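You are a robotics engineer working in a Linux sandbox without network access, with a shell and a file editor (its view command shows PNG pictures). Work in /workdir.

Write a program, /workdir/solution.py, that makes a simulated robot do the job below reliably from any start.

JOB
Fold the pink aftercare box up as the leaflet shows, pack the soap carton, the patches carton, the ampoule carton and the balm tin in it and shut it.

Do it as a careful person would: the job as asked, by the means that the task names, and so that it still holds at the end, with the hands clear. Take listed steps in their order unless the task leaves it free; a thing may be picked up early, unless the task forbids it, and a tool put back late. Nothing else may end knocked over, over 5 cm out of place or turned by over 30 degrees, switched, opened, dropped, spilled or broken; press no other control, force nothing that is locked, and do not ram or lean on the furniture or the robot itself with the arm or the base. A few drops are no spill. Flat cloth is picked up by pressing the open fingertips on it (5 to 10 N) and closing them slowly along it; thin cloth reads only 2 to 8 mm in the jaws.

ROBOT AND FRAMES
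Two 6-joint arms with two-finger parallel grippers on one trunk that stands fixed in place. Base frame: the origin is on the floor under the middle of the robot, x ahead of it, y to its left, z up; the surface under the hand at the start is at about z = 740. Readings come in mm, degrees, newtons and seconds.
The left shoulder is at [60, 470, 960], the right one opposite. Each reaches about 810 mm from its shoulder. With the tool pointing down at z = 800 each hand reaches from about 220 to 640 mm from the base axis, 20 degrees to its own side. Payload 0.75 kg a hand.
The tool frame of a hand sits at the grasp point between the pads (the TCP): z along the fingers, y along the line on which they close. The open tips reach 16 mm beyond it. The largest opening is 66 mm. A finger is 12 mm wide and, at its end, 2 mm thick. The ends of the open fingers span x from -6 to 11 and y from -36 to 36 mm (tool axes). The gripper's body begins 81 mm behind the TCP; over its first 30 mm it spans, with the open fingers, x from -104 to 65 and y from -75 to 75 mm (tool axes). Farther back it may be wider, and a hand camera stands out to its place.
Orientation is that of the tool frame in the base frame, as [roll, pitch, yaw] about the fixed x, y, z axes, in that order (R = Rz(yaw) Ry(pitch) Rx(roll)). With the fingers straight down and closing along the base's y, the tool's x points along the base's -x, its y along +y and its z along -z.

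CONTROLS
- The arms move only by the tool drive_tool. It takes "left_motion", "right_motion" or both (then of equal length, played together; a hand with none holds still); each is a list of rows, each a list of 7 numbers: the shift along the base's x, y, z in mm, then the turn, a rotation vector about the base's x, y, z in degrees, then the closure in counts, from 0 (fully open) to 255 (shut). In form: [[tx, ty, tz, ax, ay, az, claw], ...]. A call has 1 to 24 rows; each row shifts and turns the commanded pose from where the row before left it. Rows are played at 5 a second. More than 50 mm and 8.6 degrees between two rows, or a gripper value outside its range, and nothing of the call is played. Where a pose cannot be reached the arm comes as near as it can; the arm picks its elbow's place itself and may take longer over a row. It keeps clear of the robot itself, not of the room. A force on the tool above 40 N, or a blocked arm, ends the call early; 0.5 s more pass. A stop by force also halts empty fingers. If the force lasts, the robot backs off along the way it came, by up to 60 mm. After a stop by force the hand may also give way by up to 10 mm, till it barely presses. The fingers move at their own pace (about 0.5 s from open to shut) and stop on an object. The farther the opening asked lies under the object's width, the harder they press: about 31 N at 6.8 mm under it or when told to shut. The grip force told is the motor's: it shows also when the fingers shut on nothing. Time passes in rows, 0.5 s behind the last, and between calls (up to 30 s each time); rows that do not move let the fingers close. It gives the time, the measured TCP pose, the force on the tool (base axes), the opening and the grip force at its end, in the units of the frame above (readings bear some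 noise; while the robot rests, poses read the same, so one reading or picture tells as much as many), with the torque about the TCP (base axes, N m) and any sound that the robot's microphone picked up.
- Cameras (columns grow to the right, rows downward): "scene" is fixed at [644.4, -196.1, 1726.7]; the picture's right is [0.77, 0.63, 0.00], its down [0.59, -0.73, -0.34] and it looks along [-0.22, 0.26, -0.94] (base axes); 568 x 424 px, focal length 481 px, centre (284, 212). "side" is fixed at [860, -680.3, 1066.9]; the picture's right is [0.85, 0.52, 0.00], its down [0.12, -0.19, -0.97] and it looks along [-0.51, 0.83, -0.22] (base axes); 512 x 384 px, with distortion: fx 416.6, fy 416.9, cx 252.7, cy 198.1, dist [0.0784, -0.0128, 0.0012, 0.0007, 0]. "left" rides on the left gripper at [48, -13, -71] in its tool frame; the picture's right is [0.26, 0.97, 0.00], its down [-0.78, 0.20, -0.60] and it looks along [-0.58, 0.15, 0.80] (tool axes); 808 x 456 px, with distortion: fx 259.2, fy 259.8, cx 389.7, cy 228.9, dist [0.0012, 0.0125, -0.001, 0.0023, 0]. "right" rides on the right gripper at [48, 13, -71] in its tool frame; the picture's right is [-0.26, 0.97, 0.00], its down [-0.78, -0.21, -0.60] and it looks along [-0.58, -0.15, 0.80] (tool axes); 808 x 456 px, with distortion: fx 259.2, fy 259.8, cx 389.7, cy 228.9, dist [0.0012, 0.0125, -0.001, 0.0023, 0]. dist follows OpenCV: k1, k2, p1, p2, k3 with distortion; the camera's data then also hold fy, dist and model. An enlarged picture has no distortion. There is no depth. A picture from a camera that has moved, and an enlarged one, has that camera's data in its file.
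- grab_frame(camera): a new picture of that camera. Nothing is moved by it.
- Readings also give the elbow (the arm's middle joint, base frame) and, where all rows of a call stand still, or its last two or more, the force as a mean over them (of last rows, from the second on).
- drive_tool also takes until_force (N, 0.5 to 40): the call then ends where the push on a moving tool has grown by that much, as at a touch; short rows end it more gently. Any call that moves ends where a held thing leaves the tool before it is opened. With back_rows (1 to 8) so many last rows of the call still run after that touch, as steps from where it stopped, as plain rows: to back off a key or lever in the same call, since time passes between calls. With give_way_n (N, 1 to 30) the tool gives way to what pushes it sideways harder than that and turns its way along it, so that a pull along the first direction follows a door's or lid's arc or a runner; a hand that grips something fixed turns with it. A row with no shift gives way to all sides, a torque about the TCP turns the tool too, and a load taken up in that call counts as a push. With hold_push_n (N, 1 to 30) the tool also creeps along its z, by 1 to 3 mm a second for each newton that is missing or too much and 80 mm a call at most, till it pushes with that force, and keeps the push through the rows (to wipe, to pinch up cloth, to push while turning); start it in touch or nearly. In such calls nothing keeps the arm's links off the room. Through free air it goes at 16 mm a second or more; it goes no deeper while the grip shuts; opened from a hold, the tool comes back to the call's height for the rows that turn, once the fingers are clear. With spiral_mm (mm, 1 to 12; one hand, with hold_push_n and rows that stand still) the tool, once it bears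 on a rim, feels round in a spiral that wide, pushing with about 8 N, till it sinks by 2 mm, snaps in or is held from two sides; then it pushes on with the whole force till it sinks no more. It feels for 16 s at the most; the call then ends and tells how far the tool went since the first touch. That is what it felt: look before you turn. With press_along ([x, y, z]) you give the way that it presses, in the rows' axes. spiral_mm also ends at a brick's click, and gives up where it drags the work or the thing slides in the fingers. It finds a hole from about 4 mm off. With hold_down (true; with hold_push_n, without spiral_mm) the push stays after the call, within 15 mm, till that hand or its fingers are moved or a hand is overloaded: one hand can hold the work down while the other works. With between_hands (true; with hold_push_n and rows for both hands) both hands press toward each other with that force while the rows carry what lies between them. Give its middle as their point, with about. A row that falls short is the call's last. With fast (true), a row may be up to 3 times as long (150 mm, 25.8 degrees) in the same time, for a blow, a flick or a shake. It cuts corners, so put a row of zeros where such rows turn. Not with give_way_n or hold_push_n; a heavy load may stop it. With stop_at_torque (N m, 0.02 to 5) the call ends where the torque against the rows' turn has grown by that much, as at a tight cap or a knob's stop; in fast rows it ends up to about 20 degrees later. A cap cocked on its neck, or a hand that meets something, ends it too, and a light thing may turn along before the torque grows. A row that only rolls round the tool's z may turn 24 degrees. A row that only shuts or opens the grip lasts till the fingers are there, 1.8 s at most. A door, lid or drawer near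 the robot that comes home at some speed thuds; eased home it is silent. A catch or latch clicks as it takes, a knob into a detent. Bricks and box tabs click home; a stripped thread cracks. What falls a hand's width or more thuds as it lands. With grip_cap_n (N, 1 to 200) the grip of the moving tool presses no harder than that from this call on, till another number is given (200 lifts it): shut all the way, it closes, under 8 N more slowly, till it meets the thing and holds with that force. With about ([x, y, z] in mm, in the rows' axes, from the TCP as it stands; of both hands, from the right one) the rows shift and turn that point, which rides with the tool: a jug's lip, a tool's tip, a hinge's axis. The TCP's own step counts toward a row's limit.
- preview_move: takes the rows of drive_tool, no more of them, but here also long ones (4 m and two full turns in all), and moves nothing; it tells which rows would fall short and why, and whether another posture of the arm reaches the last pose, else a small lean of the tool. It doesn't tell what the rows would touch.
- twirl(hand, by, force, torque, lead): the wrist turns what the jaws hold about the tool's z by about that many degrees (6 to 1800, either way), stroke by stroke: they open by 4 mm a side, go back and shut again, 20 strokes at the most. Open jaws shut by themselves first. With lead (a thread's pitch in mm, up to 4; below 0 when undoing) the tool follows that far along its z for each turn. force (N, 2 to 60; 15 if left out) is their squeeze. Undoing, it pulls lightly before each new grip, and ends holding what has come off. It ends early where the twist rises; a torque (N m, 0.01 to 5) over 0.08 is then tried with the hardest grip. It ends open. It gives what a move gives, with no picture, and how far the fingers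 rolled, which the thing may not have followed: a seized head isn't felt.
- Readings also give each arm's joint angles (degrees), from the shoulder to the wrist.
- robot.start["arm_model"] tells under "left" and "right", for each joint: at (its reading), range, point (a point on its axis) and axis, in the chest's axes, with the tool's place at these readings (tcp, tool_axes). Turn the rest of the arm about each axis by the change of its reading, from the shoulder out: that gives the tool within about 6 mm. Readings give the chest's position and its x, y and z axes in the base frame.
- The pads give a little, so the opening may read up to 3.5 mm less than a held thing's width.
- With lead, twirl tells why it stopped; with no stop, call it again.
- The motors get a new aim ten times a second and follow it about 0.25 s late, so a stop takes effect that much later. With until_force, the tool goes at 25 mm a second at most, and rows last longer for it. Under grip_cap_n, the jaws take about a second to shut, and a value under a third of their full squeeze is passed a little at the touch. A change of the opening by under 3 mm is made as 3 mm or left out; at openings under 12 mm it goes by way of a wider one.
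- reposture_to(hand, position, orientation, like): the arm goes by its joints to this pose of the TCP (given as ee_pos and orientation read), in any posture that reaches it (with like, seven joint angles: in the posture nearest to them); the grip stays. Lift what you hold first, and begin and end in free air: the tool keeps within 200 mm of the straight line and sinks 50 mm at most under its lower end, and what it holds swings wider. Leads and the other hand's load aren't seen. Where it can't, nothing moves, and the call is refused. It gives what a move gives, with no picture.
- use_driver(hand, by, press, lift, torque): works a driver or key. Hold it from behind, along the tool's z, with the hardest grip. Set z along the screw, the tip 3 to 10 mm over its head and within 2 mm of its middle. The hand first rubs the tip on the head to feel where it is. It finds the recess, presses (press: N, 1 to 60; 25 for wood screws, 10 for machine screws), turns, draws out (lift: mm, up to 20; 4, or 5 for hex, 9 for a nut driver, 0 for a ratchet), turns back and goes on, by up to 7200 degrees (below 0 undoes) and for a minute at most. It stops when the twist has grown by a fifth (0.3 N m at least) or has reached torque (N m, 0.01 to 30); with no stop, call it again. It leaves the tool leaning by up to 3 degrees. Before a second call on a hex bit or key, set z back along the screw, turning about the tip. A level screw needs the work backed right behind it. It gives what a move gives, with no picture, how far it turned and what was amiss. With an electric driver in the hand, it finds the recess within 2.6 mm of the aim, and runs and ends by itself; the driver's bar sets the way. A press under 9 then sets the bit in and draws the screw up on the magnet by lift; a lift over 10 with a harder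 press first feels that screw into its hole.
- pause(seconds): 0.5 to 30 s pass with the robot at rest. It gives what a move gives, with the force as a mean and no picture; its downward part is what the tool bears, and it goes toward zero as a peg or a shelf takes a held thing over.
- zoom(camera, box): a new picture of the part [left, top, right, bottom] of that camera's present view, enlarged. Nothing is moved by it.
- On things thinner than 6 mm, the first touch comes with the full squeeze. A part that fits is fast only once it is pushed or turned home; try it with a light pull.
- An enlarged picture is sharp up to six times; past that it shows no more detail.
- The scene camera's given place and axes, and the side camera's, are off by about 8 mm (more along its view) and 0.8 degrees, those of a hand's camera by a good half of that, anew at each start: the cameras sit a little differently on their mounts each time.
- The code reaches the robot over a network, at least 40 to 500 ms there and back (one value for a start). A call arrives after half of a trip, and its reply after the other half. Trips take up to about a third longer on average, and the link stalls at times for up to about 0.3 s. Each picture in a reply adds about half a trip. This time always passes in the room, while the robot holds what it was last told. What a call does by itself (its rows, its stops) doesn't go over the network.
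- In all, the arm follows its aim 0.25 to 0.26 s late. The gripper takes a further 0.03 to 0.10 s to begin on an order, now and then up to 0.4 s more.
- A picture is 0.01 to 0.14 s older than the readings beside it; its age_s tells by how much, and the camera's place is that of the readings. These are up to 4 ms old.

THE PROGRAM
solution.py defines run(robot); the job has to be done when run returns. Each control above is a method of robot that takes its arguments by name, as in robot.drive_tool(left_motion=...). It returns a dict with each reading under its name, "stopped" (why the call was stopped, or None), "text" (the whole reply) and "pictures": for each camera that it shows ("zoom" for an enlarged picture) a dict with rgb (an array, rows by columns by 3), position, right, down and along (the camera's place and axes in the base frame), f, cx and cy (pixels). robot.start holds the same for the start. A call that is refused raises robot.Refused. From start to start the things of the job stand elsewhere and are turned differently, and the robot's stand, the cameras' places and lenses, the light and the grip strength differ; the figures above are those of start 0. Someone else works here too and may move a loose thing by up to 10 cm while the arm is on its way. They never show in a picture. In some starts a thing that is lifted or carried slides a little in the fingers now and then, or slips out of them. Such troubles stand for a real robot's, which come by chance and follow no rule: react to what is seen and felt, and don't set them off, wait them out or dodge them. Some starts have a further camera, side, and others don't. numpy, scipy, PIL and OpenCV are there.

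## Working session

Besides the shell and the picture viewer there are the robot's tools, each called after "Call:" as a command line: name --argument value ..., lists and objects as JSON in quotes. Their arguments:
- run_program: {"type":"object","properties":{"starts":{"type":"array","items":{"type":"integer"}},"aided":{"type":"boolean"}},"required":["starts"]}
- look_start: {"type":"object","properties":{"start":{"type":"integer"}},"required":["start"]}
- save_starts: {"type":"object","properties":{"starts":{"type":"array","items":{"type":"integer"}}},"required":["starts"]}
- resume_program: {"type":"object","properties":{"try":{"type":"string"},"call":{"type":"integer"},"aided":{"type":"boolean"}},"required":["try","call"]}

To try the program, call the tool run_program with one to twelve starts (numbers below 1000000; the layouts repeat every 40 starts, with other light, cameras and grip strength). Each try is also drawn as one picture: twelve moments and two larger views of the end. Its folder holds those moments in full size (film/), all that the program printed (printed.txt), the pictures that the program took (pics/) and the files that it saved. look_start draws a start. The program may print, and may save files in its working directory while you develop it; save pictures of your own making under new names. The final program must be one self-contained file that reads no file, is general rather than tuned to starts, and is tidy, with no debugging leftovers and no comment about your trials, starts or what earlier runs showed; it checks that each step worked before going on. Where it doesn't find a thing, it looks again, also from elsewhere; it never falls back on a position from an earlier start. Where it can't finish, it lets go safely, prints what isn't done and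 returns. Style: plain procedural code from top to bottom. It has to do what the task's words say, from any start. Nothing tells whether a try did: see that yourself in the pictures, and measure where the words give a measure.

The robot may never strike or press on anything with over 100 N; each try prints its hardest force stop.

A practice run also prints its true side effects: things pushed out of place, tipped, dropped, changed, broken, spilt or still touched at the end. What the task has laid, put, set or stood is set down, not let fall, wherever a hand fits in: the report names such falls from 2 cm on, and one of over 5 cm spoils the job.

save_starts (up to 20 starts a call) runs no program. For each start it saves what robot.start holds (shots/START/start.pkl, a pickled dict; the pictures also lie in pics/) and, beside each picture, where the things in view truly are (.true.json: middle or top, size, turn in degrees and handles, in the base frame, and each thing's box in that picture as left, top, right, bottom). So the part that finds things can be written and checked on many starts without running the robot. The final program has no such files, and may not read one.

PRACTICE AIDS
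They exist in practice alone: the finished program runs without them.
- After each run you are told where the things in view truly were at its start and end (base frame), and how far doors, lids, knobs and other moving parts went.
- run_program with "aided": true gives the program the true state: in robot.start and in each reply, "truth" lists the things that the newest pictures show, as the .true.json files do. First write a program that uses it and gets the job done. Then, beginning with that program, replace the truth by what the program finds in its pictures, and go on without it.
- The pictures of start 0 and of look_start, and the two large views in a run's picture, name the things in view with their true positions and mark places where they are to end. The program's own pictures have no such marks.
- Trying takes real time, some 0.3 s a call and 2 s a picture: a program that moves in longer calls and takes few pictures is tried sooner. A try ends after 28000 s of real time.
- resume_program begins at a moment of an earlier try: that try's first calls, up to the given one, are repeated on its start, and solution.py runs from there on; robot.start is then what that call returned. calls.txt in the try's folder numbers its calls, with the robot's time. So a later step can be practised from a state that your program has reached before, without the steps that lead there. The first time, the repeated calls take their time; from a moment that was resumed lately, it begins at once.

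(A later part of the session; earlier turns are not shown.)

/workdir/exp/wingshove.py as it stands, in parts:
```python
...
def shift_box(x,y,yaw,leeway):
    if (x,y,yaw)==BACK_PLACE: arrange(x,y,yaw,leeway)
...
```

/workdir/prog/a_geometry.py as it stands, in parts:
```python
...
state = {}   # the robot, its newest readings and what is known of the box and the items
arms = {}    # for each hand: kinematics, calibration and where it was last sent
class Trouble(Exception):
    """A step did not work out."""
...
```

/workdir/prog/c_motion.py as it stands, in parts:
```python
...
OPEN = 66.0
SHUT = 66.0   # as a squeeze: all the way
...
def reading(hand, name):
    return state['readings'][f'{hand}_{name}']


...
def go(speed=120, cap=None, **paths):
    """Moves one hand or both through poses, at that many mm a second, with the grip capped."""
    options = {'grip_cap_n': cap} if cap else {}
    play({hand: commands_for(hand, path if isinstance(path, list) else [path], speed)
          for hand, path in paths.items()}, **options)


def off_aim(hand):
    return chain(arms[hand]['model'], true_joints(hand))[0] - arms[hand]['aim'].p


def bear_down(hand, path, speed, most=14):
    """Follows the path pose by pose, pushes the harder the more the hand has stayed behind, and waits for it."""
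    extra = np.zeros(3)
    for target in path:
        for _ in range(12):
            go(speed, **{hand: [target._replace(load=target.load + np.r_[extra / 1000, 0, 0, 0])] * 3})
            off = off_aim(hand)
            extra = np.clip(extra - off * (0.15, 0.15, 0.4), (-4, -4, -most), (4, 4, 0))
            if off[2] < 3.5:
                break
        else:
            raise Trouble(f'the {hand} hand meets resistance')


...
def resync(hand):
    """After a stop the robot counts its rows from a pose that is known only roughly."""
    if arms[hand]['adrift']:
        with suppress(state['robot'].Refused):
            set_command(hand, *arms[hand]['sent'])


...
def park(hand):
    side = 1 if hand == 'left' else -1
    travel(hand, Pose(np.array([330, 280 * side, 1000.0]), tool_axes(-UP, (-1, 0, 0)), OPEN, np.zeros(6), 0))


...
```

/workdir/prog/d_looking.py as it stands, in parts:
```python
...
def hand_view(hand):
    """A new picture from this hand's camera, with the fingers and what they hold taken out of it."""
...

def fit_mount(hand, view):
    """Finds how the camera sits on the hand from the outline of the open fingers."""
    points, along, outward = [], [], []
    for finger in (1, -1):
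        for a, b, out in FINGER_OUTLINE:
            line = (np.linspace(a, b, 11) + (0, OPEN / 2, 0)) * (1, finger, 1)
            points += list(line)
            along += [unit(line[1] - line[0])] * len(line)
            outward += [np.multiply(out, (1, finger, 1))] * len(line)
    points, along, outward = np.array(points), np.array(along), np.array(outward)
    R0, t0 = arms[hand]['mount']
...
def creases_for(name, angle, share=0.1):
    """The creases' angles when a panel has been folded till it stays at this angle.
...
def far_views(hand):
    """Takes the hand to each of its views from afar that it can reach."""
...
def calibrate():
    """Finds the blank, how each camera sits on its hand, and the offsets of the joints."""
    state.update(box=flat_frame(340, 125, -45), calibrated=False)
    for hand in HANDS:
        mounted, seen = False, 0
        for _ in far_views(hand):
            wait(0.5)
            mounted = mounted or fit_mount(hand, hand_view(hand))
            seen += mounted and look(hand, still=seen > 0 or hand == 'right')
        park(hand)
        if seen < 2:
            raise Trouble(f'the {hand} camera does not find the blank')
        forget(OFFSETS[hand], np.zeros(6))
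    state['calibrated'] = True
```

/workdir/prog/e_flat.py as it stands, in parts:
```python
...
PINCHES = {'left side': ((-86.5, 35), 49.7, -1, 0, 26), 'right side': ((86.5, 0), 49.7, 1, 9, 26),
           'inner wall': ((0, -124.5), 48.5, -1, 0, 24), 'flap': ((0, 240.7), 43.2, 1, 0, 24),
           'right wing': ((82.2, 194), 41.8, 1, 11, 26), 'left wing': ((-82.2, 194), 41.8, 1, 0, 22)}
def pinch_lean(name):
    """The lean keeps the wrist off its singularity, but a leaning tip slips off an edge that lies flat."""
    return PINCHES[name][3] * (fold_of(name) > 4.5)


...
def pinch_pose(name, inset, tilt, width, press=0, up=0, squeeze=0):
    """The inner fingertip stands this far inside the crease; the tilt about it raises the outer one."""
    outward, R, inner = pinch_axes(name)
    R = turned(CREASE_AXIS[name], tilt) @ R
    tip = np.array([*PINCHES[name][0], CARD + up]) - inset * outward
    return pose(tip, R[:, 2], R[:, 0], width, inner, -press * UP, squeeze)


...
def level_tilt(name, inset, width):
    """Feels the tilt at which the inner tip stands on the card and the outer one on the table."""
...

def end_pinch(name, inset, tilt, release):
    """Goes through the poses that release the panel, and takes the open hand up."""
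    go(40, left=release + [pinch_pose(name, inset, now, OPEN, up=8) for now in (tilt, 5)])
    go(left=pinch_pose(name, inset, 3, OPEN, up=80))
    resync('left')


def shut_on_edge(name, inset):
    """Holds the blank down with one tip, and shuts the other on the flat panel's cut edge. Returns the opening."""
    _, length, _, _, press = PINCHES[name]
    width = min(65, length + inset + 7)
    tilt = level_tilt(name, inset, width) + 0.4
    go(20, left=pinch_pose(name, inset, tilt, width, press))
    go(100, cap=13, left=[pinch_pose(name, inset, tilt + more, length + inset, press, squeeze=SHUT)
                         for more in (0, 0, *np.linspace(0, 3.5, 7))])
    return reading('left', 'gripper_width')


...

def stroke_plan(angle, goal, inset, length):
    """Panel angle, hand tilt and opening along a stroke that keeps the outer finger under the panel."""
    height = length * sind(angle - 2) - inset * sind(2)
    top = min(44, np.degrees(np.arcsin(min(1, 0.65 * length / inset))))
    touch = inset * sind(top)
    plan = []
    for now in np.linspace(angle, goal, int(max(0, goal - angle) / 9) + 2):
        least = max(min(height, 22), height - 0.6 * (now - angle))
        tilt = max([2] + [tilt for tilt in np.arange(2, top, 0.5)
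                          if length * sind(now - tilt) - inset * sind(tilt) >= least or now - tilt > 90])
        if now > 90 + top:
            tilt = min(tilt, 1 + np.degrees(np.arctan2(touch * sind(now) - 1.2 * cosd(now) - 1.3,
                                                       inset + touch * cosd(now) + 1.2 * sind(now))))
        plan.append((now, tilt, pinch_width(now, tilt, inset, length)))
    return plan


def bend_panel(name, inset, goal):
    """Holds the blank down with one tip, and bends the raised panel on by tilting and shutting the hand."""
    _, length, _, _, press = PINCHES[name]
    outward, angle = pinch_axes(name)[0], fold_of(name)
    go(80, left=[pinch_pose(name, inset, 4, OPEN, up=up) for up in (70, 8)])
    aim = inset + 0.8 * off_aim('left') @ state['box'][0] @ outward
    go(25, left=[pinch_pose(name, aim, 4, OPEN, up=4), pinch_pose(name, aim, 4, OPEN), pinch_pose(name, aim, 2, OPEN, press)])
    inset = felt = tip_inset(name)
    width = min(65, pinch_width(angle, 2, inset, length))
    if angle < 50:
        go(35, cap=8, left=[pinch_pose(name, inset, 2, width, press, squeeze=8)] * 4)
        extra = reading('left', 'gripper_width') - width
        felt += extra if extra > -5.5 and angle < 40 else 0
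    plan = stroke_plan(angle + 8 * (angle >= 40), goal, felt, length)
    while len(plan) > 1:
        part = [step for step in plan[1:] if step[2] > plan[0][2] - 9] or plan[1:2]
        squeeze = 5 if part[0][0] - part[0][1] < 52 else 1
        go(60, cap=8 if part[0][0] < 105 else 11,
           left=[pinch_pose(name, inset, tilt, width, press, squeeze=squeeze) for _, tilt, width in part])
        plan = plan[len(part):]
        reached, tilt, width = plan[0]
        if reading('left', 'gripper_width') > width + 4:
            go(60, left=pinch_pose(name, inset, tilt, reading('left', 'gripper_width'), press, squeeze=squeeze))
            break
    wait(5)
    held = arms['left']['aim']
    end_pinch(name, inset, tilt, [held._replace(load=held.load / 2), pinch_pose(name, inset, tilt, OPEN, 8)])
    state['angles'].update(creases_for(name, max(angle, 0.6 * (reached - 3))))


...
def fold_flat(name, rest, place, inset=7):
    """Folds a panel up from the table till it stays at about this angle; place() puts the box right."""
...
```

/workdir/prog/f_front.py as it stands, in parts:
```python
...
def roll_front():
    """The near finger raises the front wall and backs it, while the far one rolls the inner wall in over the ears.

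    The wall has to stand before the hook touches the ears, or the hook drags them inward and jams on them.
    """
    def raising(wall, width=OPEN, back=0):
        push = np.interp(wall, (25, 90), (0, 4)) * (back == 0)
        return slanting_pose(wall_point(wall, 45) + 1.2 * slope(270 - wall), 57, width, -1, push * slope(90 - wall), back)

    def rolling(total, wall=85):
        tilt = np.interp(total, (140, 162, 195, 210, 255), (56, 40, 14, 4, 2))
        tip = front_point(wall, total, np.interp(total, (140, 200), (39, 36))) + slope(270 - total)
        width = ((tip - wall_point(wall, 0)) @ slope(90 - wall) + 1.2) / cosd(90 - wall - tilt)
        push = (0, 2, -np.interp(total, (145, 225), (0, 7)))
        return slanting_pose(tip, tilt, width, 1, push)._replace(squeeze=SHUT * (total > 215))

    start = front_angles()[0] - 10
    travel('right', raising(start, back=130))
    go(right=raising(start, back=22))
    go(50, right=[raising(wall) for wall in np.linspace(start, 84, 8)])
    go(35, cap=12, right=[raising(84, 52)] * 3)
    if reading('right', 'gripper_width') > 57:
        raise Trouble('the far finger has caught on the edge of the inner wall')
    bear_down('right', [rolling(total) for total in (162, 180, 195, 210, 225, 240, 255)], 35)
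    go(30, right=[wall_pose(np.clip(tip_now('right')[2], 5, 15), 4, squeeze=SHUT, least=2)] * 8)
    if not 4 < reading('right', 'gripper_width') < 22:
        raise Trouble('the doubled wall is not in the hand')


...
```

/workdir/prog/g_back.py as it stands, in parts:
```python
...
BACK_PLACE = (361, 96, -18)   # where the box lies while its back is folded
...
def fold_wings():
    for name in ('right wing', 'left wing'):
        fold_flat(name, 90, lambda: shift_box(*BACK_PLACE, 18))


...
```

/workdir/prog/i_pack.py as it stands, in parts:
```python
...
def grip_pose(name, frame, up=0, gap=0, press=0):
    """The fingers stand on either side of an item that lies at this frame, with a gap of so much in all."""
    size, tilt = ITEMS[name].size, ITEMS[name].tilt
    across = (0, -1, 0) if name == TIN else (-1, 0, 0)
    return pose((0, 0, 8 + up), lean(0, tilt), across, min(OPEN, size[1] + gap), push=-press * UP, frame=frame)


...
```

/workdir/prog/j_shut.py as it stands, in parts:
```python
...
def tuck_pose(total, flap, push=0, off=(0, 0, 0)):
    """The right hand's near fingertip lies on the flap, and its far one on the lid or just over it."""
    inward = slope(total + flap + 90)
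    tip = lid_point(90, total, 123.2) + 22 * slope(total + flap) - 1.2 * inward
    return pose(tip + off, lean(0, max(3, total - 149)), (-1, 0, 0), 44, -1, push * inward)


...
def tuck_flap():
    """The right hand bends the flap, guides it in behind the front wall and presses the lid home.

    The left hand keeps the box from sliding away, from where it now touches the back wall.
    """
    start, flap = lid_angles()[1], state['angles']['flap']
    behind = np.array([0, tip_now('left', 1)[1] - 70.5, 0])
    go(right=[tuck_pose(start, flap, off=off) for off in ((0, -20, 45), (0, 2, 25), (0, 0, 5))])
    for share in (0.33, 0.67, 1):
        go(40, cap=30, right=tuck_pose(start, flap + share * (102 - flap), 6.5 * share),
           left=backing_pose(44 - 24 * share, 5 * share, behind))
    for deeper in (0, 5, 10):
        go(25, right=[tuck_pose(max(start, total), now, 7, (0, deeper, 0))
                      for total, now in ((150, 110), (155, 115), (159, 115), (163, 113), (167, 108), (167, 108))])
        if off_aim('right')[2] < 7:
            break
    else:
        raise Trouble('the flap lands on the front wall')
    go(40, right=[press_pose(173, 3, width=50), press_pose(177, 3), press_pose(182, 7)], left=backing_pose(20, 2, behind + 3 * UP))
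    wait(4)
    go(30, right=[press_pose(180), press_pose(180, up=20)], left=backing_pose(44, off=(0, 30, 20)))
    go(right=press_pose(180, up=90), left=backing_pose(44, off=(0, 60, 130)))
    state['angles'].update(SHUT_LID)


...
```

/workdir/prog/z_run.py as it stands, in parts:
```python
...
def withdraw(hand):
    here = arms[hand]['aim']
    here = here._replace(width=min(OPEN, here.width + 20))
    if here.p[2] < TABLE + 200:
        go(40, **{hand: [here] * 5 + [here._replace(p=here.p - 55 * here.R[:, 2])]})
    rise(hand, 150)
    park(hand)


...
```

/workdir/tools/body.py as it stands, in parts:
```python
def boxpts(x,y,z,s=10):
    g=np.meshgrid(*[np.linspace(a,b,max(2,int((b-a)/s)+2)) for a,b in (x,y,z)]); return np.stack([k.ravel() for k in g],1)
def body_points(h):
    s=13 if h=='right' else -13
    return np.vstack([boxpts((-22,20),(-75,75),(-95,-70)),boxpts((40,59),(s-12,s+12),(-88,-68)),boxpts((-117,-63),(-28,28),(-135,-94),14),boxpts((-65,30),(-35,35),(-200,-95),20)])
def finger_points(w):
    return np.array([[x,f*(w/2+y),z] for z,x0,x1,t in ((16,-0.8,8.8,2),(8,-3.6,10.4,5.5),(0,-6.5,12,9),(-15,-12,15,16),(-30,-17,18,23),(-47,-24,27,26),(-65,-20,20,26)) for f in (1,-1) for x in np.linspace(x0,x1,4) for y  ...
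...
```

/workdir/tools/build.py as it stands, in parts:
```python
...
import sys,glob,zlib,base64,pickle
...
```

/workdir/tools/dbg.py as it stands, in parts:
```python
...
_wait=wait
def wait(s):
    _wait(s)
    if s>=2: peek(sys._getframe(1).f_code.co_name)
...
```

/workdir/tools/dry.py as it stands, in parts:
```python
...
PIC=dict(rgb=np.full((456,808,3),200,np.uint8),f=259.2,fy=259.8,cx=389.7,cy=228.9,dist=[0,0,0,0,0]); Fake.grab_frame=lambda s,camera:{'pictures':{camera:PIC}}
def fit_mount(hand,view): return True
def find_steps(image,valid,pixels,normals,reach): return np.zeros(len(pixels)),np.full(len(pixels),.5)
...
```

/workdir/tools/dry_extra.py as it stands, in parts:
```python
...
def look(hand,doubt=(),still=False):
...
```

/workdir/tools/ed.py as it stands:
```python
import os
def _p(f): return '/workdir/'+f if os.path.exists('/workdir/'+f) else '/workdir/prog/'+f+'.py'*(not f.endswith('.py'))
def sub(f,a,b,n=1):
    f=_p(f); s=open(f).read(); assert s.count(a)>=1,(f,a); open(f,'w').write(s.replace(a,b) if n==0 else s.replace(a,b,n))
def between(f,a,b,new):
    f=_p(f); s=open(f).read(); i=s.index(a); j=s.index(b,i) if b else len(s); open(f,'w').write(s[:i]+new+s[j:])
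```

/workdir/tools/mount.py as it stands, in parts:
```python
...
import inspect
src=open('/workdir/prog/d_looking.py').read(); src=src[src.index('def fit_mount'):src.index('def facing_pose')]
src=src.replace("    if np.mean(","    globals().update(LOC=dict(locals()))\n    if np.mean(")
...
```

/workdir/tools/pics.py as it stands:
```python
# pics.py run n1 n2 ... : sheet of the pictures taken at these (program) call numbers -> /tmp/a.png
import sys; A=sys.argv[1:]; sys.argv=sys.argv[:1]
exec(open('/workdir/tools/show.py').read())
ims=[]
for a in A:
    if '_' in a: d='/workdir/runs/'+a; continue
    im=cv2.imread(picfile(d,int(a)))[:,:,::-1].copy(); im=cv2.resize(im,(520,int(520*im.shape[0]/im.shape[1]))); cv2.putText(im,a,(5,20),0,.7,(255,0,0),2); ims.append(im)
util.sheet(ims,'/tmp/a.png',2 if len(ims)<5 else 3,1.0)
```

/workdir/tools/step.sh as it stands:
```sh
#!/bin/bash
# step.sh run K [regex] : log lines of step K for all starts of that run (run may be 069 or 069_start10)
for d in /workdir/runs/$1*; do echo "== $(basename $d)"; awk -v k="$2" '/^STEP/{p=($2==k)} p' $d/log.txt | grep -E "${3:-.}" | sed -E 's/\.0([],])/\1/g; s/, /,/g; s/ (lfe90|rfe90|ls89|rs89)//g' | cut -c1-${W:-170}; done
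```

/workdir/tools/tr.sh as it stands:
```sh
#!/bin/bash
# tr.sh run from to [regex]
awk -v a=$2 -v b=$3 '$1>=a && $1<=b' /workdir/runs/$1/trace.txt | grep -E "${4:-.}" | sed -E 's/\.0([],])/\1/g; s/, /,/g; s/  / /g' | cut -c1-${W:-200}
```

```bash
cd /workdir && cat > /tmp/e1.py <<'EOF'
exec(open('/workdir/tools/ed.py').read())
between('e_flat','def end_pinch','def stroke_plan','''def end_pinch(name, inset, tilt):
    """Opens the hand while the inner tip still presses and pulls back from the crease, and takes it up."""
    aim = arms['left']['aim']
    go(40, left=[aim._replace(load=aim.load / 2), pinch_pose(name, inset, tilt, OPEN, 8),
                 pinch_pose(name, inset, tilt, OPEN, up=8), pinch_pose(name, inset, 5, OPEN, up=8)])
    go(left=pinch_pose(name, inset, 3, OPEN, up=80))
    resync('left')


def shut_on_edge(name, inset):
    """Holds the blank down with one tip, and shuts the other on the flat panel's cut edge. Returns the opening."""
    _, length, _, _, press = PINCHES[name]
    width = min(65, length + inset + 7)
    tilt = level_tilt(name, inset, width) + 0.4
    go(20, left=pinch_pose(name, inset, tilt, width, press))
    go(100, cap=13, left=[pinch_pose(name, inset, tilt + more, length + inset, press, squeeze=edge_squeeze(inset))
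                         for more in (0, 0, *np.linspace(0, 3.5, 7))])
    return reading('left', 'gripper_width')


def catch_edge(name, inset):
    """Lifts a flat panel by its cut edge, so far that its crease breaks."""
    span, squeeze = PINCHES[name][1] + inset, edge_squeeze(inset)
    beyond = shut_on_edge(name, inset) - span
    # the tip has to stand on the narrow wall top, or else the wrong one of its two creases breaks
    if name == 'inner wall' and beyond > 3.5:
        end_pinch(name, inset, 5)
        inset -= beyond - 1
        shut_on_edge(name, inset)
    path, tilt, rest = [pinch_pose(name, inset, 22, span - 1, PINCHES[name][4], squeeze=squeeze)], 22, 9.0
    if pinch_lean(name) == PINCHES[name][3]:
        path, tilt, rest = path + [pinch_pose(name, inset, 48, span - 5, 19, squeeze=squeeze)], 48, 26.0
    go(left=path)
    if reading('left', 'gripper_width') > span - 20:
        wait(4)
    caught = reading('left', 'gripper_width') > span - 20
    if not caught:
        go(left=pinch_pose(name, inset, tilt, path[-1].width, up=5, squeeze=SHUT))
    end_pinch(name, inset, tilt)
    state['angles'].update(creases_for(name, rest if caught else 4.0))


''')
sub('e_flat','def shut_on_edge','''def edge_squeeze(inset):
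    """Where there is room, the jaws stop before the inner tip can slide into the crease and wedge there."""
    return 11 if inset > 14 else SHUT


def shut_on_edge''')
sub('e_flat','''    held = arms['left']['aim']
    end_pinch(name, inset, tilt, [held._replace(load=held.load / 2), pinch_pose(name, inset, tilt, OPEN, 8)])
''','''    end_pinch(name, inset, tilt)
''')
sub('g_back','''    for name in ('right wing', 'left wing'):
        fold_flat(name, 90, lambda: shift_box(*BACK_PLACE, 18))''','''    for name, inset in (('right wing', 7), ('left wing', 16)):
        fold_flat(name, 90, lambda: shift_box(*BACK_PLACE, 18), inset)''')
between('c_motion','def bear_down','def wait','''def bear_down(hand, path, speed, most, patience):
    """Follows the path pose by pose, pushes the harder the more the hand has stayed behind, and waits for it.

    Returns whether the hand got to the end.
    """
    extra = np.zeros(3)
    for target in path:
        for _ in range(patience):
            go(speed, **{hand: [target._replace(load=target.load + np.r_[extra / 1000, 0, 0, 0])] * 3})
            off = off_aim(hand)
            extra = np.clip(extra - off * (0.15, 0.15, 0.4), (-4, -4, -most), (4, 4, 0))
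            if off[2] < 3.5:
                break
        else:
            return False
    return True


''')
sub('f_front','''    bear_down('right', [rolling(total) for total in (162, 180, 195, 210, 225, 240, 255)], 35)
''','''    if not bear_down('right', [rolling(total) for total in (162, 180, 195, 210, 225, 240, 255)], 35, 14, 12):
        raise Trouble('the inner wall meets resistance')
''')
between('j_shut','    for deeper in (0, 5, 10):','            break','''    stages = [stage for stage in ((150, 105), (155, 109), (159, 109), (163, 107), (167, 103)) if stage[0] > start]
    for deeper in (0, 6, 12):
        if bear_down('right', [tuck_pose(*stage, 7, (0, deeper, 0)) for stage in stages], 40, 5, 4):
''')
sub('j_shut','share * (102 - flap)','share * (99 - flap)')
sub('d_looking','''def fit_mount(hand, view):
    """Finds how the camera sits on the hand from the outline of the open fingers."""
''','''def fit_mount(hand):
    """Finds how the camera sits on the hand from the outline of the open fingers. Returns whether they showed well."""
    wait(0.5)
    view = hand_view(hand)
''')
between('d_looking','        mounted, seen = False, 0','        park(hand)','''        if not any(fit_mount(hand) for _ in far_views(hand)):
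            raise Trouble(f'the {hand} camera does not make out its fingers')
        seen = 0
        for _ in far_views(hand):
            seen += look(hand, still=seen > 0 or hand == 'right')
''')
EOF
python /tmp/e1.py; tools/step.sh 094_start81 13 | head -14; n=$(grep 'Could not pack' runs/094_start81/log.txt | awk '{print $2}'); W=150 tools/tr.sh 094_start81 $((n-4)) $((n+1));  n=$(grep 'Could not fold' runs/094_start82/log.txt | awk '{print $2}'); W=120 tools/tr.sh 094_start82 $((n-4)) $((n+1))
```

```text
== 094_start81
STEP 13 pack the ampoule carton call 713 t 1558
 item 717 see_item balm  22/39/6 in box [165,31,8] err [-2,1,-0,0] 
 item 720 see_item ampo  19/26/20 in box [172,139,8] err [-1,1,0,0] 
 item 723 pick_up balm  23/38/7 in box [165,31,8] err [-2,1,-0,0] 
   pick_up 725 balm tin -> True 
   move_aside 730 balm tin ->  
 item 734 see_item balm  23/39/7 in box [270,25,8] err [-2,1,-0,0] 
 item 737 see_item ampo  20/26/20 in box [172,139,8] err [-1,1,0,0] 
 item 740 rake ampo  20/26/21 in box [171,139,7] err [-1,2,-0,0] 
   rake 745 ampoule carton 95 ->  
 item 749 see_item balm  23/39/7 in box [271,26,7] err [-1,0,-1,0] 
 item 752 see_item ampo  20/26/20 in box [165,49,7] err [-2,1,-0,-0] 
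 item 755 pick_up ampo  17/22/17 in box [164,49,5] err [-2,1,-2,-0] 
776 travel r [44.1,-29.8,56.9] off [-0.3,-5,-1.5] F [-0,-1,2] w 65.9/66 g 0.1
777 look_for l [-173.3,177.3,238.6] off [0.1,-3.9,-5.4] F [0,-0,2] w 65.5/66 g 0.0 r [43.9,-31,54.8] off [-0.5,-6.1,-3.7] F [1,-5,3] w 65.9/66 g 0.0
779 pick_up STOP r [40,-18.6,55.7] off [-5,5.1,45.4] F [-2,2,1] w 58.0/46 g 0.1
780 ease_off l [-173.1,176.6,237.2] off [0.2,-1.1,-1.2] F [1,-1,3] w 65.5/66 g 0.2 r [40.1,-19.2,55.6] off [0.2,-0.6,-0.1] F [-1,5,6] w 58.0/58 g 0.0
163 catch_edge l [94.8,0,21.6] off [-1.8,0.1,0.1] F [4,-1,19] w 46.4/52 g 10.6
164 catch_edge l [94.6,0.2,21.7] off [-0,0.2,2.1] F [6,-0,19] w 46.4/46 g 10.6
165 catch_edge l [94.5,0.2,21.7] off [-0.1,0.2,2.1] F [5,-1,18] w 46.4/46 g 10.3 r [202.6,-404.6,242.7] off [-0.6,-2,-1.
167 end_pinch STOP l [95.5,-0.4,24.1] off [-26.6,-0.4,5.8] F [-1,0,3] w 55.9/66 g 0.1
168 ease_off l [96.6,-0.7,24.2] off [1,-0.3,-0] F [-6,1,7] w 55.5/56 g 0.0 r [202.6,-404.8,242.7] off [-0,-0.1,0] F [0,4
```

```bash
cd /workdir && cat prog/i_pack.py
```

```text
# ---------------------------------------------------------------- packing

PACKING_PLACE = (318, 30, -46)
SEARCH_SPOTS = [(520, -85), (420, 0), (600, -170), (600, 20), (400, -140), (300, 90)]
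# forward lean, sideways lean and roll for looks at an item
ITEM_VIEWS = [(22, 0, 0), (32, 0, 0), (6, 0, 0), (-10, 0, 0), (15, 25, 0), (15, -25, 0)]


def item_views(point, distance):
    """Takes the right hand to each of its views of this point that it can reach: slanting ones, or into the box from above."""
    targets = [facing_pose('right', point, distance, *view) for view in ITEM_VIEWS]
    if boxed(point):
        x = (point - state['box'][1]) @ state['box'][0][:, 0]
        targets = [pose((x + ahead, y, 100), lean(0, 6), (-1, 0, 0), OPEN) for ahead, y in ((25, 0), (45, -15), (10, -15))]
    for target in targets:
        if within_reach('right', target):
            travel('right', target)
            yield


def see_item(name, near, distance, span, views):
    """Looks for an item this far round a point. A sighting at a new place counts only if it holds from another side."""
    for _ in islice(item_views(near, distance), views):
        known, frame = dict(state['items']), look_for(name, near, span)
        if frame is not None:
            moved = has_moved(name, frame[1])
            state['items'][name] = frame
            if not moved or any(still_there(name) for _ in islice(item_views(frame[1], 190), 1, 3)):
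                return True
            state['items'] = known
    return False


def find_item(name):
    """Looks for an item where it was last seen, and then all round."""
    rise('right', 90)
    if name in state['items'] and see_item(name, state['items'][name][1], 190, 110, 2):
        return
    if not any(see_item(name, np.array([x, y, TABLE]), 300, 170, 1) for x, y in SEARCH_SPOTS):
        raise Trouble(f'the {name} is not to be seen')


def grip_pose(name, frame, up=0, gap=0, press=0):
    """The fingers stand on either side of an item that lies at this frame, with a gap of so much in all."""
    size, tilt = ITEMS[name].size, ITEMS[name].tilt
    across = (0, -1, 0) if name == TIN else (-1, 0, 0)
    return pose((0, 0, 8 + up), lean(0, tilt), across, min(OPEN, size[1] + gap), push=-press * UP, frame=frame)


def pick_up(name):
    """Takes an item by its long sides. Returns whether it is in the hand."""
    travel('right', grip_pose(name, state['items'][name], 50, OPEN))
    if not still_there(name):
        return False
    frame = state['items'][name]
    go(70, right=[grip_pose(name, frame, 20, 16), grip_pose(name, frame, 0, 16)])
    # a finger that has come down on something leaves the hand too high
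    if off_aim('right')[2] < 4.5:
        go(60, cap=10, right=[grip_pose(name, frame)._replace(squeeze=SHUT)] * 5)
        if abs(reading('right', 'gripper_width') - ITEMS[name].size[1]) < 5:
            arms['right']['holds'] = name
            return True
    go(60, right=[grip_pose(name, frame, 0, 16)] * 3 + [grip_pose(name, frame, 80, 16)])
    return False


def set_down(frame):
    """Lowers the held item till it rests at this frame, and lets it go."""
    name = arms['right']['holds']
    go(60, right=grip_pose(name, frame, 8))
    go(20, right=grip_pose(name, frame, press=2))
    arms['right']['holds'] = None
    state['items'][name] = frame
    go(40, right=[grip_pose(name, frame, gap=4)] * 4)
    go(60, right=grip_pose(name, frame, 75, 4))
    resync('right')


def rake_plan(name):
    """The way in which an item has to be pulled, square to one of its sides, and how far, to come within reach."""
    R, t = state['items'][name]
    way = min((sign * R[:, axis] for sign in (1, -1) for axis in (0, 1)), key=lambda way: way @ outward_at(t))
    for pull in range(0, 200, 5):
        if within_reach('right', grip_pose(name, (R, t + pull * way))):
            break
    return way, pull + 10 * (pull > 0)


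def room_for(name):
    """Points on the table that have to be free, to pull the item within reach and to grip it there."""
    (R, t), size, (way, pull) = state['items'][name], ITEMS[name].size, rake_plan(name)
    fingers = [R @ (x, side * (size[1] / 2 + y), 0) for x in (-8, 8) for y in (4, 16) for side in (1, -1)]
    points = [t + pull * way + finger for finger in fingers]
    if pull:
        width, depth = np.abs(np.cross(UP, way) @ R) @ size, np.abs(way @ R) @ size
        points += [t + along * way + across * np.cross(UP, way) for across in np.linspace(-width / 2, width / 2, 4)
                   for along in np.arange(-depth / 2 - 22, pull + depth / 2 + 15, 10)]
    return np.array(points)


def clearance(name, frame, points):
    """How far the nearest of these points is from an item that lies at this frame."""
    outside = np.maximum(np.abs((points - frame[1]) @ frame[0])[:, :2] - np.array(ITEMS[name].size[:2]) / 2, 0)
    return np.linalg.norm(outside, axis=1).min()


def loose_items():
    return [name for name, (_, t) in state['items'].items() if not boxed(t)]


def in_the_way(name, points, margin=3):
    """The other loose items that come this close to any of these points."""
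    return [other for other in loose_items() if other != name and clearance(other, state['items'][other], points) < margin]


def move_aside(name, room):
    """Moves an item out of this room, to where another lay before, or else straight into the box."""
    others = np.array([t for other, (_, t) in state['items'].items() if other != name])
    free = [frame for frame in (item_frame(name, t, yaw_of(R)) for R, t in state['spots'])
            if clearance(name, frame, room) > 12 and clearance(name, frame, others) > 50
            and within_reach('right', grip_pose(name, frame))]
    if not pick_up(name):
        return
    if free:
        go(60, right=[grip_pose(name, state['items'][name], 30), grip_pose(name, free[0], 30)])
        set_down(free[0])
    else:
        put_in_box(name)


def shove(name, other):
    """The shut fingers push an item along its length, past another that lies too close beside it."""
    (R, t), half = state['items'][name], ITEMS[name].size[0] / 2
    middle, plans = np.mean([spot for _, spot in state['spots']], 0), []
    for way in (R[:, 0], -R[:, 0]):
        far = max(20, (state['items'][other][1] - t) @ way + ITEMS[other].size[0] / 2 + 25)
        track = np.array([t + along * way for along in np.arange(-half - 30, far + half, 10)])
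        plans.append((len(in_the_way(name, track[:3])), len(in_the_way(name, track)),
                      np.linalg.norm(t + far * way - middle), far, way))
    far, way = min(plans, key=lambda plan: plan[:3])[3:]

    def at(along, up=0):
        return reaching_pose('right', t + (along - half - 7) * way + (8 + up) * UP)

    travel('right', at(-10, 60))
    go(70, right=at(-10))
    if off_aim('right')[2] < 4.5:
        go(40, right=at(far))
        state['items'][name] = R, t + far * way
    rise('right', 90)


def rake(name, way, pull):
    """The slanting fingers bear on the item's far upper edge, and pull it nearer."""
    (R, t), size = state['items'][name], ITEMS[name].size
    depth = 35 if name == TIN else np.abs(way @ R) @ size
    start = t + size[2] * UP - way * (depth / 2 + 11)
    reach = start - SHOULDER['right']

    def at(pulled, up=0, press=0):
        tilt = np.degrees(np.arcsin(np.clip((np.linalg.norm(reach[:2]) - pulled / 2 - 578) / 221, 0.3, 0.8)))
        tip = start + pulled * way + UP * (up - 11 / np.tan(np.radians(tilt + 18)))
        return pose(tip, sind(tilt) * outward_at(start) - cosd(tilt) * UP, way, 24, push=-press * UP, frame=BASE)

    travel('right', at(depth, 50)._replace(width=OPEN))
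    if not still_there(name):
        return
    go(right=[at(0, 45), at(0, 14)])
    go(20, right=[at(0), at(0, press=3)])
    go(50, right=[at(pulled, press=3) for pulled in np.linspace(0, pull, 6)[1:]])
    go(40, right=[at(pull), at(pull - 6, 15)])
    go(right=at(pull - 6, 70))
    state['items'][name] = R, t + pull * way


def place_in_box(name):
    return state['box'][0], in_base(state['box'], (*ITEMS[name].place, CARD))


def packed(name, flat=True):
    """Whether the item was last seen in the box, clear of where the wings and the flap go, and flat on its floor."""
    R, t = state['items'][name]
    middle = (t - state['box'][1]) @ state['box'][0]
    half = np.full(2, 23) if name == TIN else np.abs(state['box'][0].T @ R)[:2, :2] @ ITEMS[name].size[:2] / 2
    return middle[2] < (7 if flat else 25) and np.all(np.abs(middle[:2] - (0, 3)) + half < (78, 57))


def put_in_box(name):
    """Carries the held item over the wall, looks past it at the box, and sets it down in its place."""
    origin, over = state['items'][name], (-20, -45, CARD) if name == TIN else (-40, 0, CARD)
    go(80, right=grip_pose(name, origin, 72 + TABLE - origin[1][2]))
    approach('right', lambda: grip_pose(name, (state['box'][0], in_base(state['box'], over)), 80))
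    go(right=grip_pose(name, place_in_box(name), 66))
    set_down(place_in_box(name))


def make_room(name, other):
    """Gets another item out of the way. Two that hinder each other are pulled nearer together, and then parted."""
    hindered = in_the_way(other, room_for(other))
    if not hindered and rake_plan(other)[1] == 0:
        move_aside(other, room_for(name))
    elif hindered and rake_plan(name)[1] == 0:
        shove(name, other)
    else:
        pulled = name if hindered and rake_plan(name)[1] > rake_plan(other)[1] else other
        rake(pulled, *rake_plan(pulled))


def pack(name):
    """Puts one item in the box, and pulls it nearer first if it lies beyond the reach of an upright hand."""
    seen_inside = 0
    for tries in range(14):
        shift_box(*PACKING_PLACE, 25)
        for item in [other for other in loose_items() if other != name] + [name]:
            find_item(item)
        seen_inside += boxed(state['items'][name][1])
        if packed(name, flat=seen_inside < 3):
            return
        hindering = in_the_way(name, room_for(name), 3 if tries < 6 else 11)
        try:
            if hindering:
                make_room(name, hindering[0])
            elif rake_plan(name)[1] > 0:
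                rake(name, *rake_plan(name))
            elif pick_up(name):
                put_in_box(name)
                if still_there(name) and packed(name):
                    return
        except Slip as slip:
            print(f'Trying again: {slip}')
    raise Trouble(f'the {name} does not get into the box')


def find_items():
    park('left')
    for name in ITEMS:
        find_item(name)
    state['spots'] = list(state['items'].values())
```

```bash
cd /workdir && tools/step.sh 094_start81 13 | sed -n '15,40p'; W=150 tools/tr.sh 094_start81 756 768 | grep -v look; python tools/pics.py 094_start81 $(tools/step.sh 094_start81 13 | sed -n '15,22p' | grep -oP '^ (look|item) \K\d+' | head -4)
```

```text
   pick_up 757 ampoule carton -> True 
 look 761 put_in_box r   52/0.96/1.2 [316,29,-46] err [-3,0,0] nudge 0.1 
 item 768 pack ampo  25/26/-6 in box [44,-25,3] err [-3,1,1,-1] 
 item 772 see_item balm  23/39/7 in box [270,26,7] err [-1,1,-1,0] 
 item 775 see_item ampo  23/25/0 in box [44,-25,0] err [-3,0,-2,0] 
 item 778 pick_up ampo  25/26/-4 in box [45,-24,2] err [-2,0,-0,0] 
  TEXT 779 ['stopped in row 5 (right hand): the force on the tool passed its limit at 44 N (the readings are from after the stop); the commande']
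PRINT 779 Could not pack the ampoule carton: stopped in row 5 (right hand): the force on the tool passed its limit at 44 N (the readings are from after the stop); the com
 look 790 find_box l   252/0.97/0.8 [324,38,-47] err [0,1,0] nudge 0.2 wt=80(88) bw=40(39) lid=-0(-0) fl=51(53)
 item 794 see_item balm  23/39/7 in box [270,18,7] err [-1,1,-1,0] 
 item 797 see_item ampo  22/22/-2 in box [43,-25,2] err [-2,-0,-0,-0] 
 item 801 see_item ampo  14/14/1 in box [42,-24,3] err [-3,1,0,1] 
756 pick_up r [161.5,47.1,11.3] off [-2.8,-1.4,-2.1] F [0,-5,3] w 47.5/46 g 0.0
757 pick_up r [161.7,48,10] off [-2.6,-0.5,-3.3] F [-0,7,4] w 29.2/30 g 9.6
758 put_in_box r [161.8,49.1,82.1] off [-2.5,0.5,2.1] F [0,0,-3] w 29.2/30 g 8.9
759 travel r [-41.1,-4.8,86] off [-1.1,-4.6,-4.5] F [4,-10,-1] w 29.2/30 g 9.5
762 put_in_box r [40.1,-20.9,76.3] off [3.2,1.1,-0.2] F [-2,10,-2] w 29.2/30 g 9.2
763 set_down r [40.8,-22.2,18.3] off [3.8,-0.2,-0.2] F [0,2,1] w 29.2/30 g 8.9
764 set_down r [40.8,-22.3,7.9] off [3.8,-0.3,-2.6] F [0,2,3] w 29.2/30 g 9.0
765 set_down r [40.4,-23.2,9] off [3.5,-1.1,-1.5] F [1,-1,-3] w 33.8/34 g 0.1
766 set_down r [39.9,-20.6,86.1] off [3,1.4,0.6] F [0,-0,-3] w 33.8/34 g 0.0
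```

View /tmp/a.png

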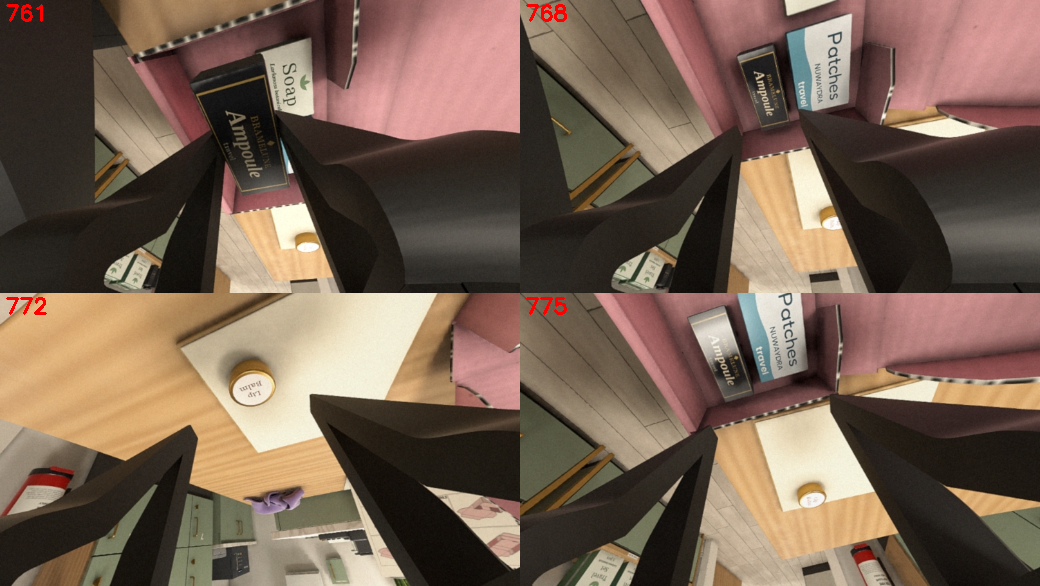

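```bash
cd /workdir && grep -n "^ITEMS" -B3 -A8 prog/h_items.py; for k in soap patc ampo balm; do echo $k $(grep -h " item .* pack $k" runs/0{89,92,94}_*/log.txt | grep -v FAILED| grep -oP 'in box \[\K[-0-9]+,[-0-9]+' | tr '\n' ' '); done
```

```text
6-# fingers; how far across the top has that hue too; place in the box; lean of the hand that holds it
7-Item = namedtuple('Item', 'size hue band place tilt')
8-AMPOULE, TIN = 'ampoule carton', 'balm tin'
9:ITEMS = {'soap carton': Item((62, 42, 20), (0.24, -0.19), 0, (-37, 29), 7),
10-         'patches carton': Item((66, 46, 18), (0.45, 0.18), 14, (37, 27), 7),
11-         AMPOULE: Item((70, 30, 19), (0.05, 0.05), 31, (37, -22), 0),
12-         TIN: Item((46, 46, 18), (-0.16, -0.55), 0, (-34, -24), 10)}
13-BOARD = 8.0   # the thickness of the board on which the items are laid out
14-
15-
16-def outward_at(point):
17-    return unit((point - SHOULDER['right']) * (1, 1, 0))
soap -36,27 -36,28 -35,28 -35,32 -37,27 -37,29 -35,28 -35,28 -36,29 -36,29 -37,27 -34,29 -35,28 -35,28 -36,27 -35,29 -38,26 -36,29 -35,30 -34,29 -39,29 -38,26 -36,29 -37,30 -34,29 -36,28 -35,27 -36,27
patc 41,24 38,25 41,25 43,26 43,26 41,23 40,25 38,27 42,27 40,26 40,26 41,26 39,25 39,26 38,25 40,25 39,23 38,27 42,26 40,27 40,26 41,27 42,28 41,27 41,27 38,26 38,27
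ampo 37,-25 37,-23 40,-26 41,-24 41,-25 42,-25 37,-24 40,-23 38,-24 40,-23 42,-25 43,-25 41,-26 42,-23 40,-24 37,-25 41,-26 41,-23 41,-23 42,-22 40,-23 39,-24 41,-23 39,-21 41,-24 37,-25 44,-25
balm -32,-22 -31,-23 -34,-21 -33,-23 -30,-19 -34,-22 -33,-21 -33,-22 -34,-20 -32,-24 -35,-21 -34,-22 -33,-22 -34,-23 -32,-23 -32,-23 -32,-21 -30,-22 -34,-22 -31,-21 -31,-23 -33,-25 -31,-21 -33,-22 -32,-21 -33,-21 -35,-22
```

```bash
cd /workdir && cat > /tmp/e2.py <<'EOF'
exec(open('/workdir/tools/ed.py').read())
sub('h_items','(37, 27), 7)','(34, 27), 7)'); sub('h_items','(37, -22), 0)','(34, -21), 0)'); sub('h_items','(-34, -24), 10)','(-35, -24), 10)')
sub('i_pack','(78, 57)','(79, 57)')
sub('i_pack','''    go(70, right=[grip_pose(name, frame, 20, 16), grip_pose(name, frame, 0, 16)])''','''    go(70, right=[grip_pose(name, frame, up, 16) for up in (54, 54, 54, 20, 0)])''')
sub('i_pack',"state['items'][name], 50, OPEN)","state['items'][name], 54, OPEN)")
EOF
python /tmp/e2.py; python tools/build.py; timeout 500 python tools/dry.py 2>&1 | tail -5
```

```text
    try: step()
         ~~~~^^
  File "<string>", line 204, in calibrate
  File "<string>", line 204, in <genexpr>
TypeError: fit_mount() missing 1 required positional argument: 'view'
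```

```bash
cd /workdir && grep -n "fit_mount" tools/*.py | cut -c1-200; sed -i 's/def fit_mount(hand,view)/def fit_mount(hand)/; s/def fit_mount(h,v)/def fit_mount(h)/' tools/dry*.py;  timeout 500 python tools/dry.py 2>&1 | tail -8
```

```text
tools/dry.py:41:def fit_mount(hand,view): return True
tools/mount.py:1:# mount.py : fit_mount on the first pictures of runs (000_left/right start pictures or calibration views)
tools/mount.py:5:src=open('/workdir/prog/d_looking.py').read(); src=src[src.index('def fit_mount'):src.index('def facing_pose')]
tools/mount.py:11:    v=make_view(util.load(f),np.eye(3),np.zeros(3)); ok=fit_mount(hand,v); L=LOC
   rake patches carton 80
pack the patches carton 951 rake<f<pack r lim1=2
   move_aside balm tin
   rake ampoule carton 100
pack the ampoule carton 1005 rake<f<pack r lim1=3
pack the balm tin 1025 set_down<put_in_box<pack r plat=10
shut the lid 1089 swing_lid_over<shut_lid l body=1
calls 1089
```

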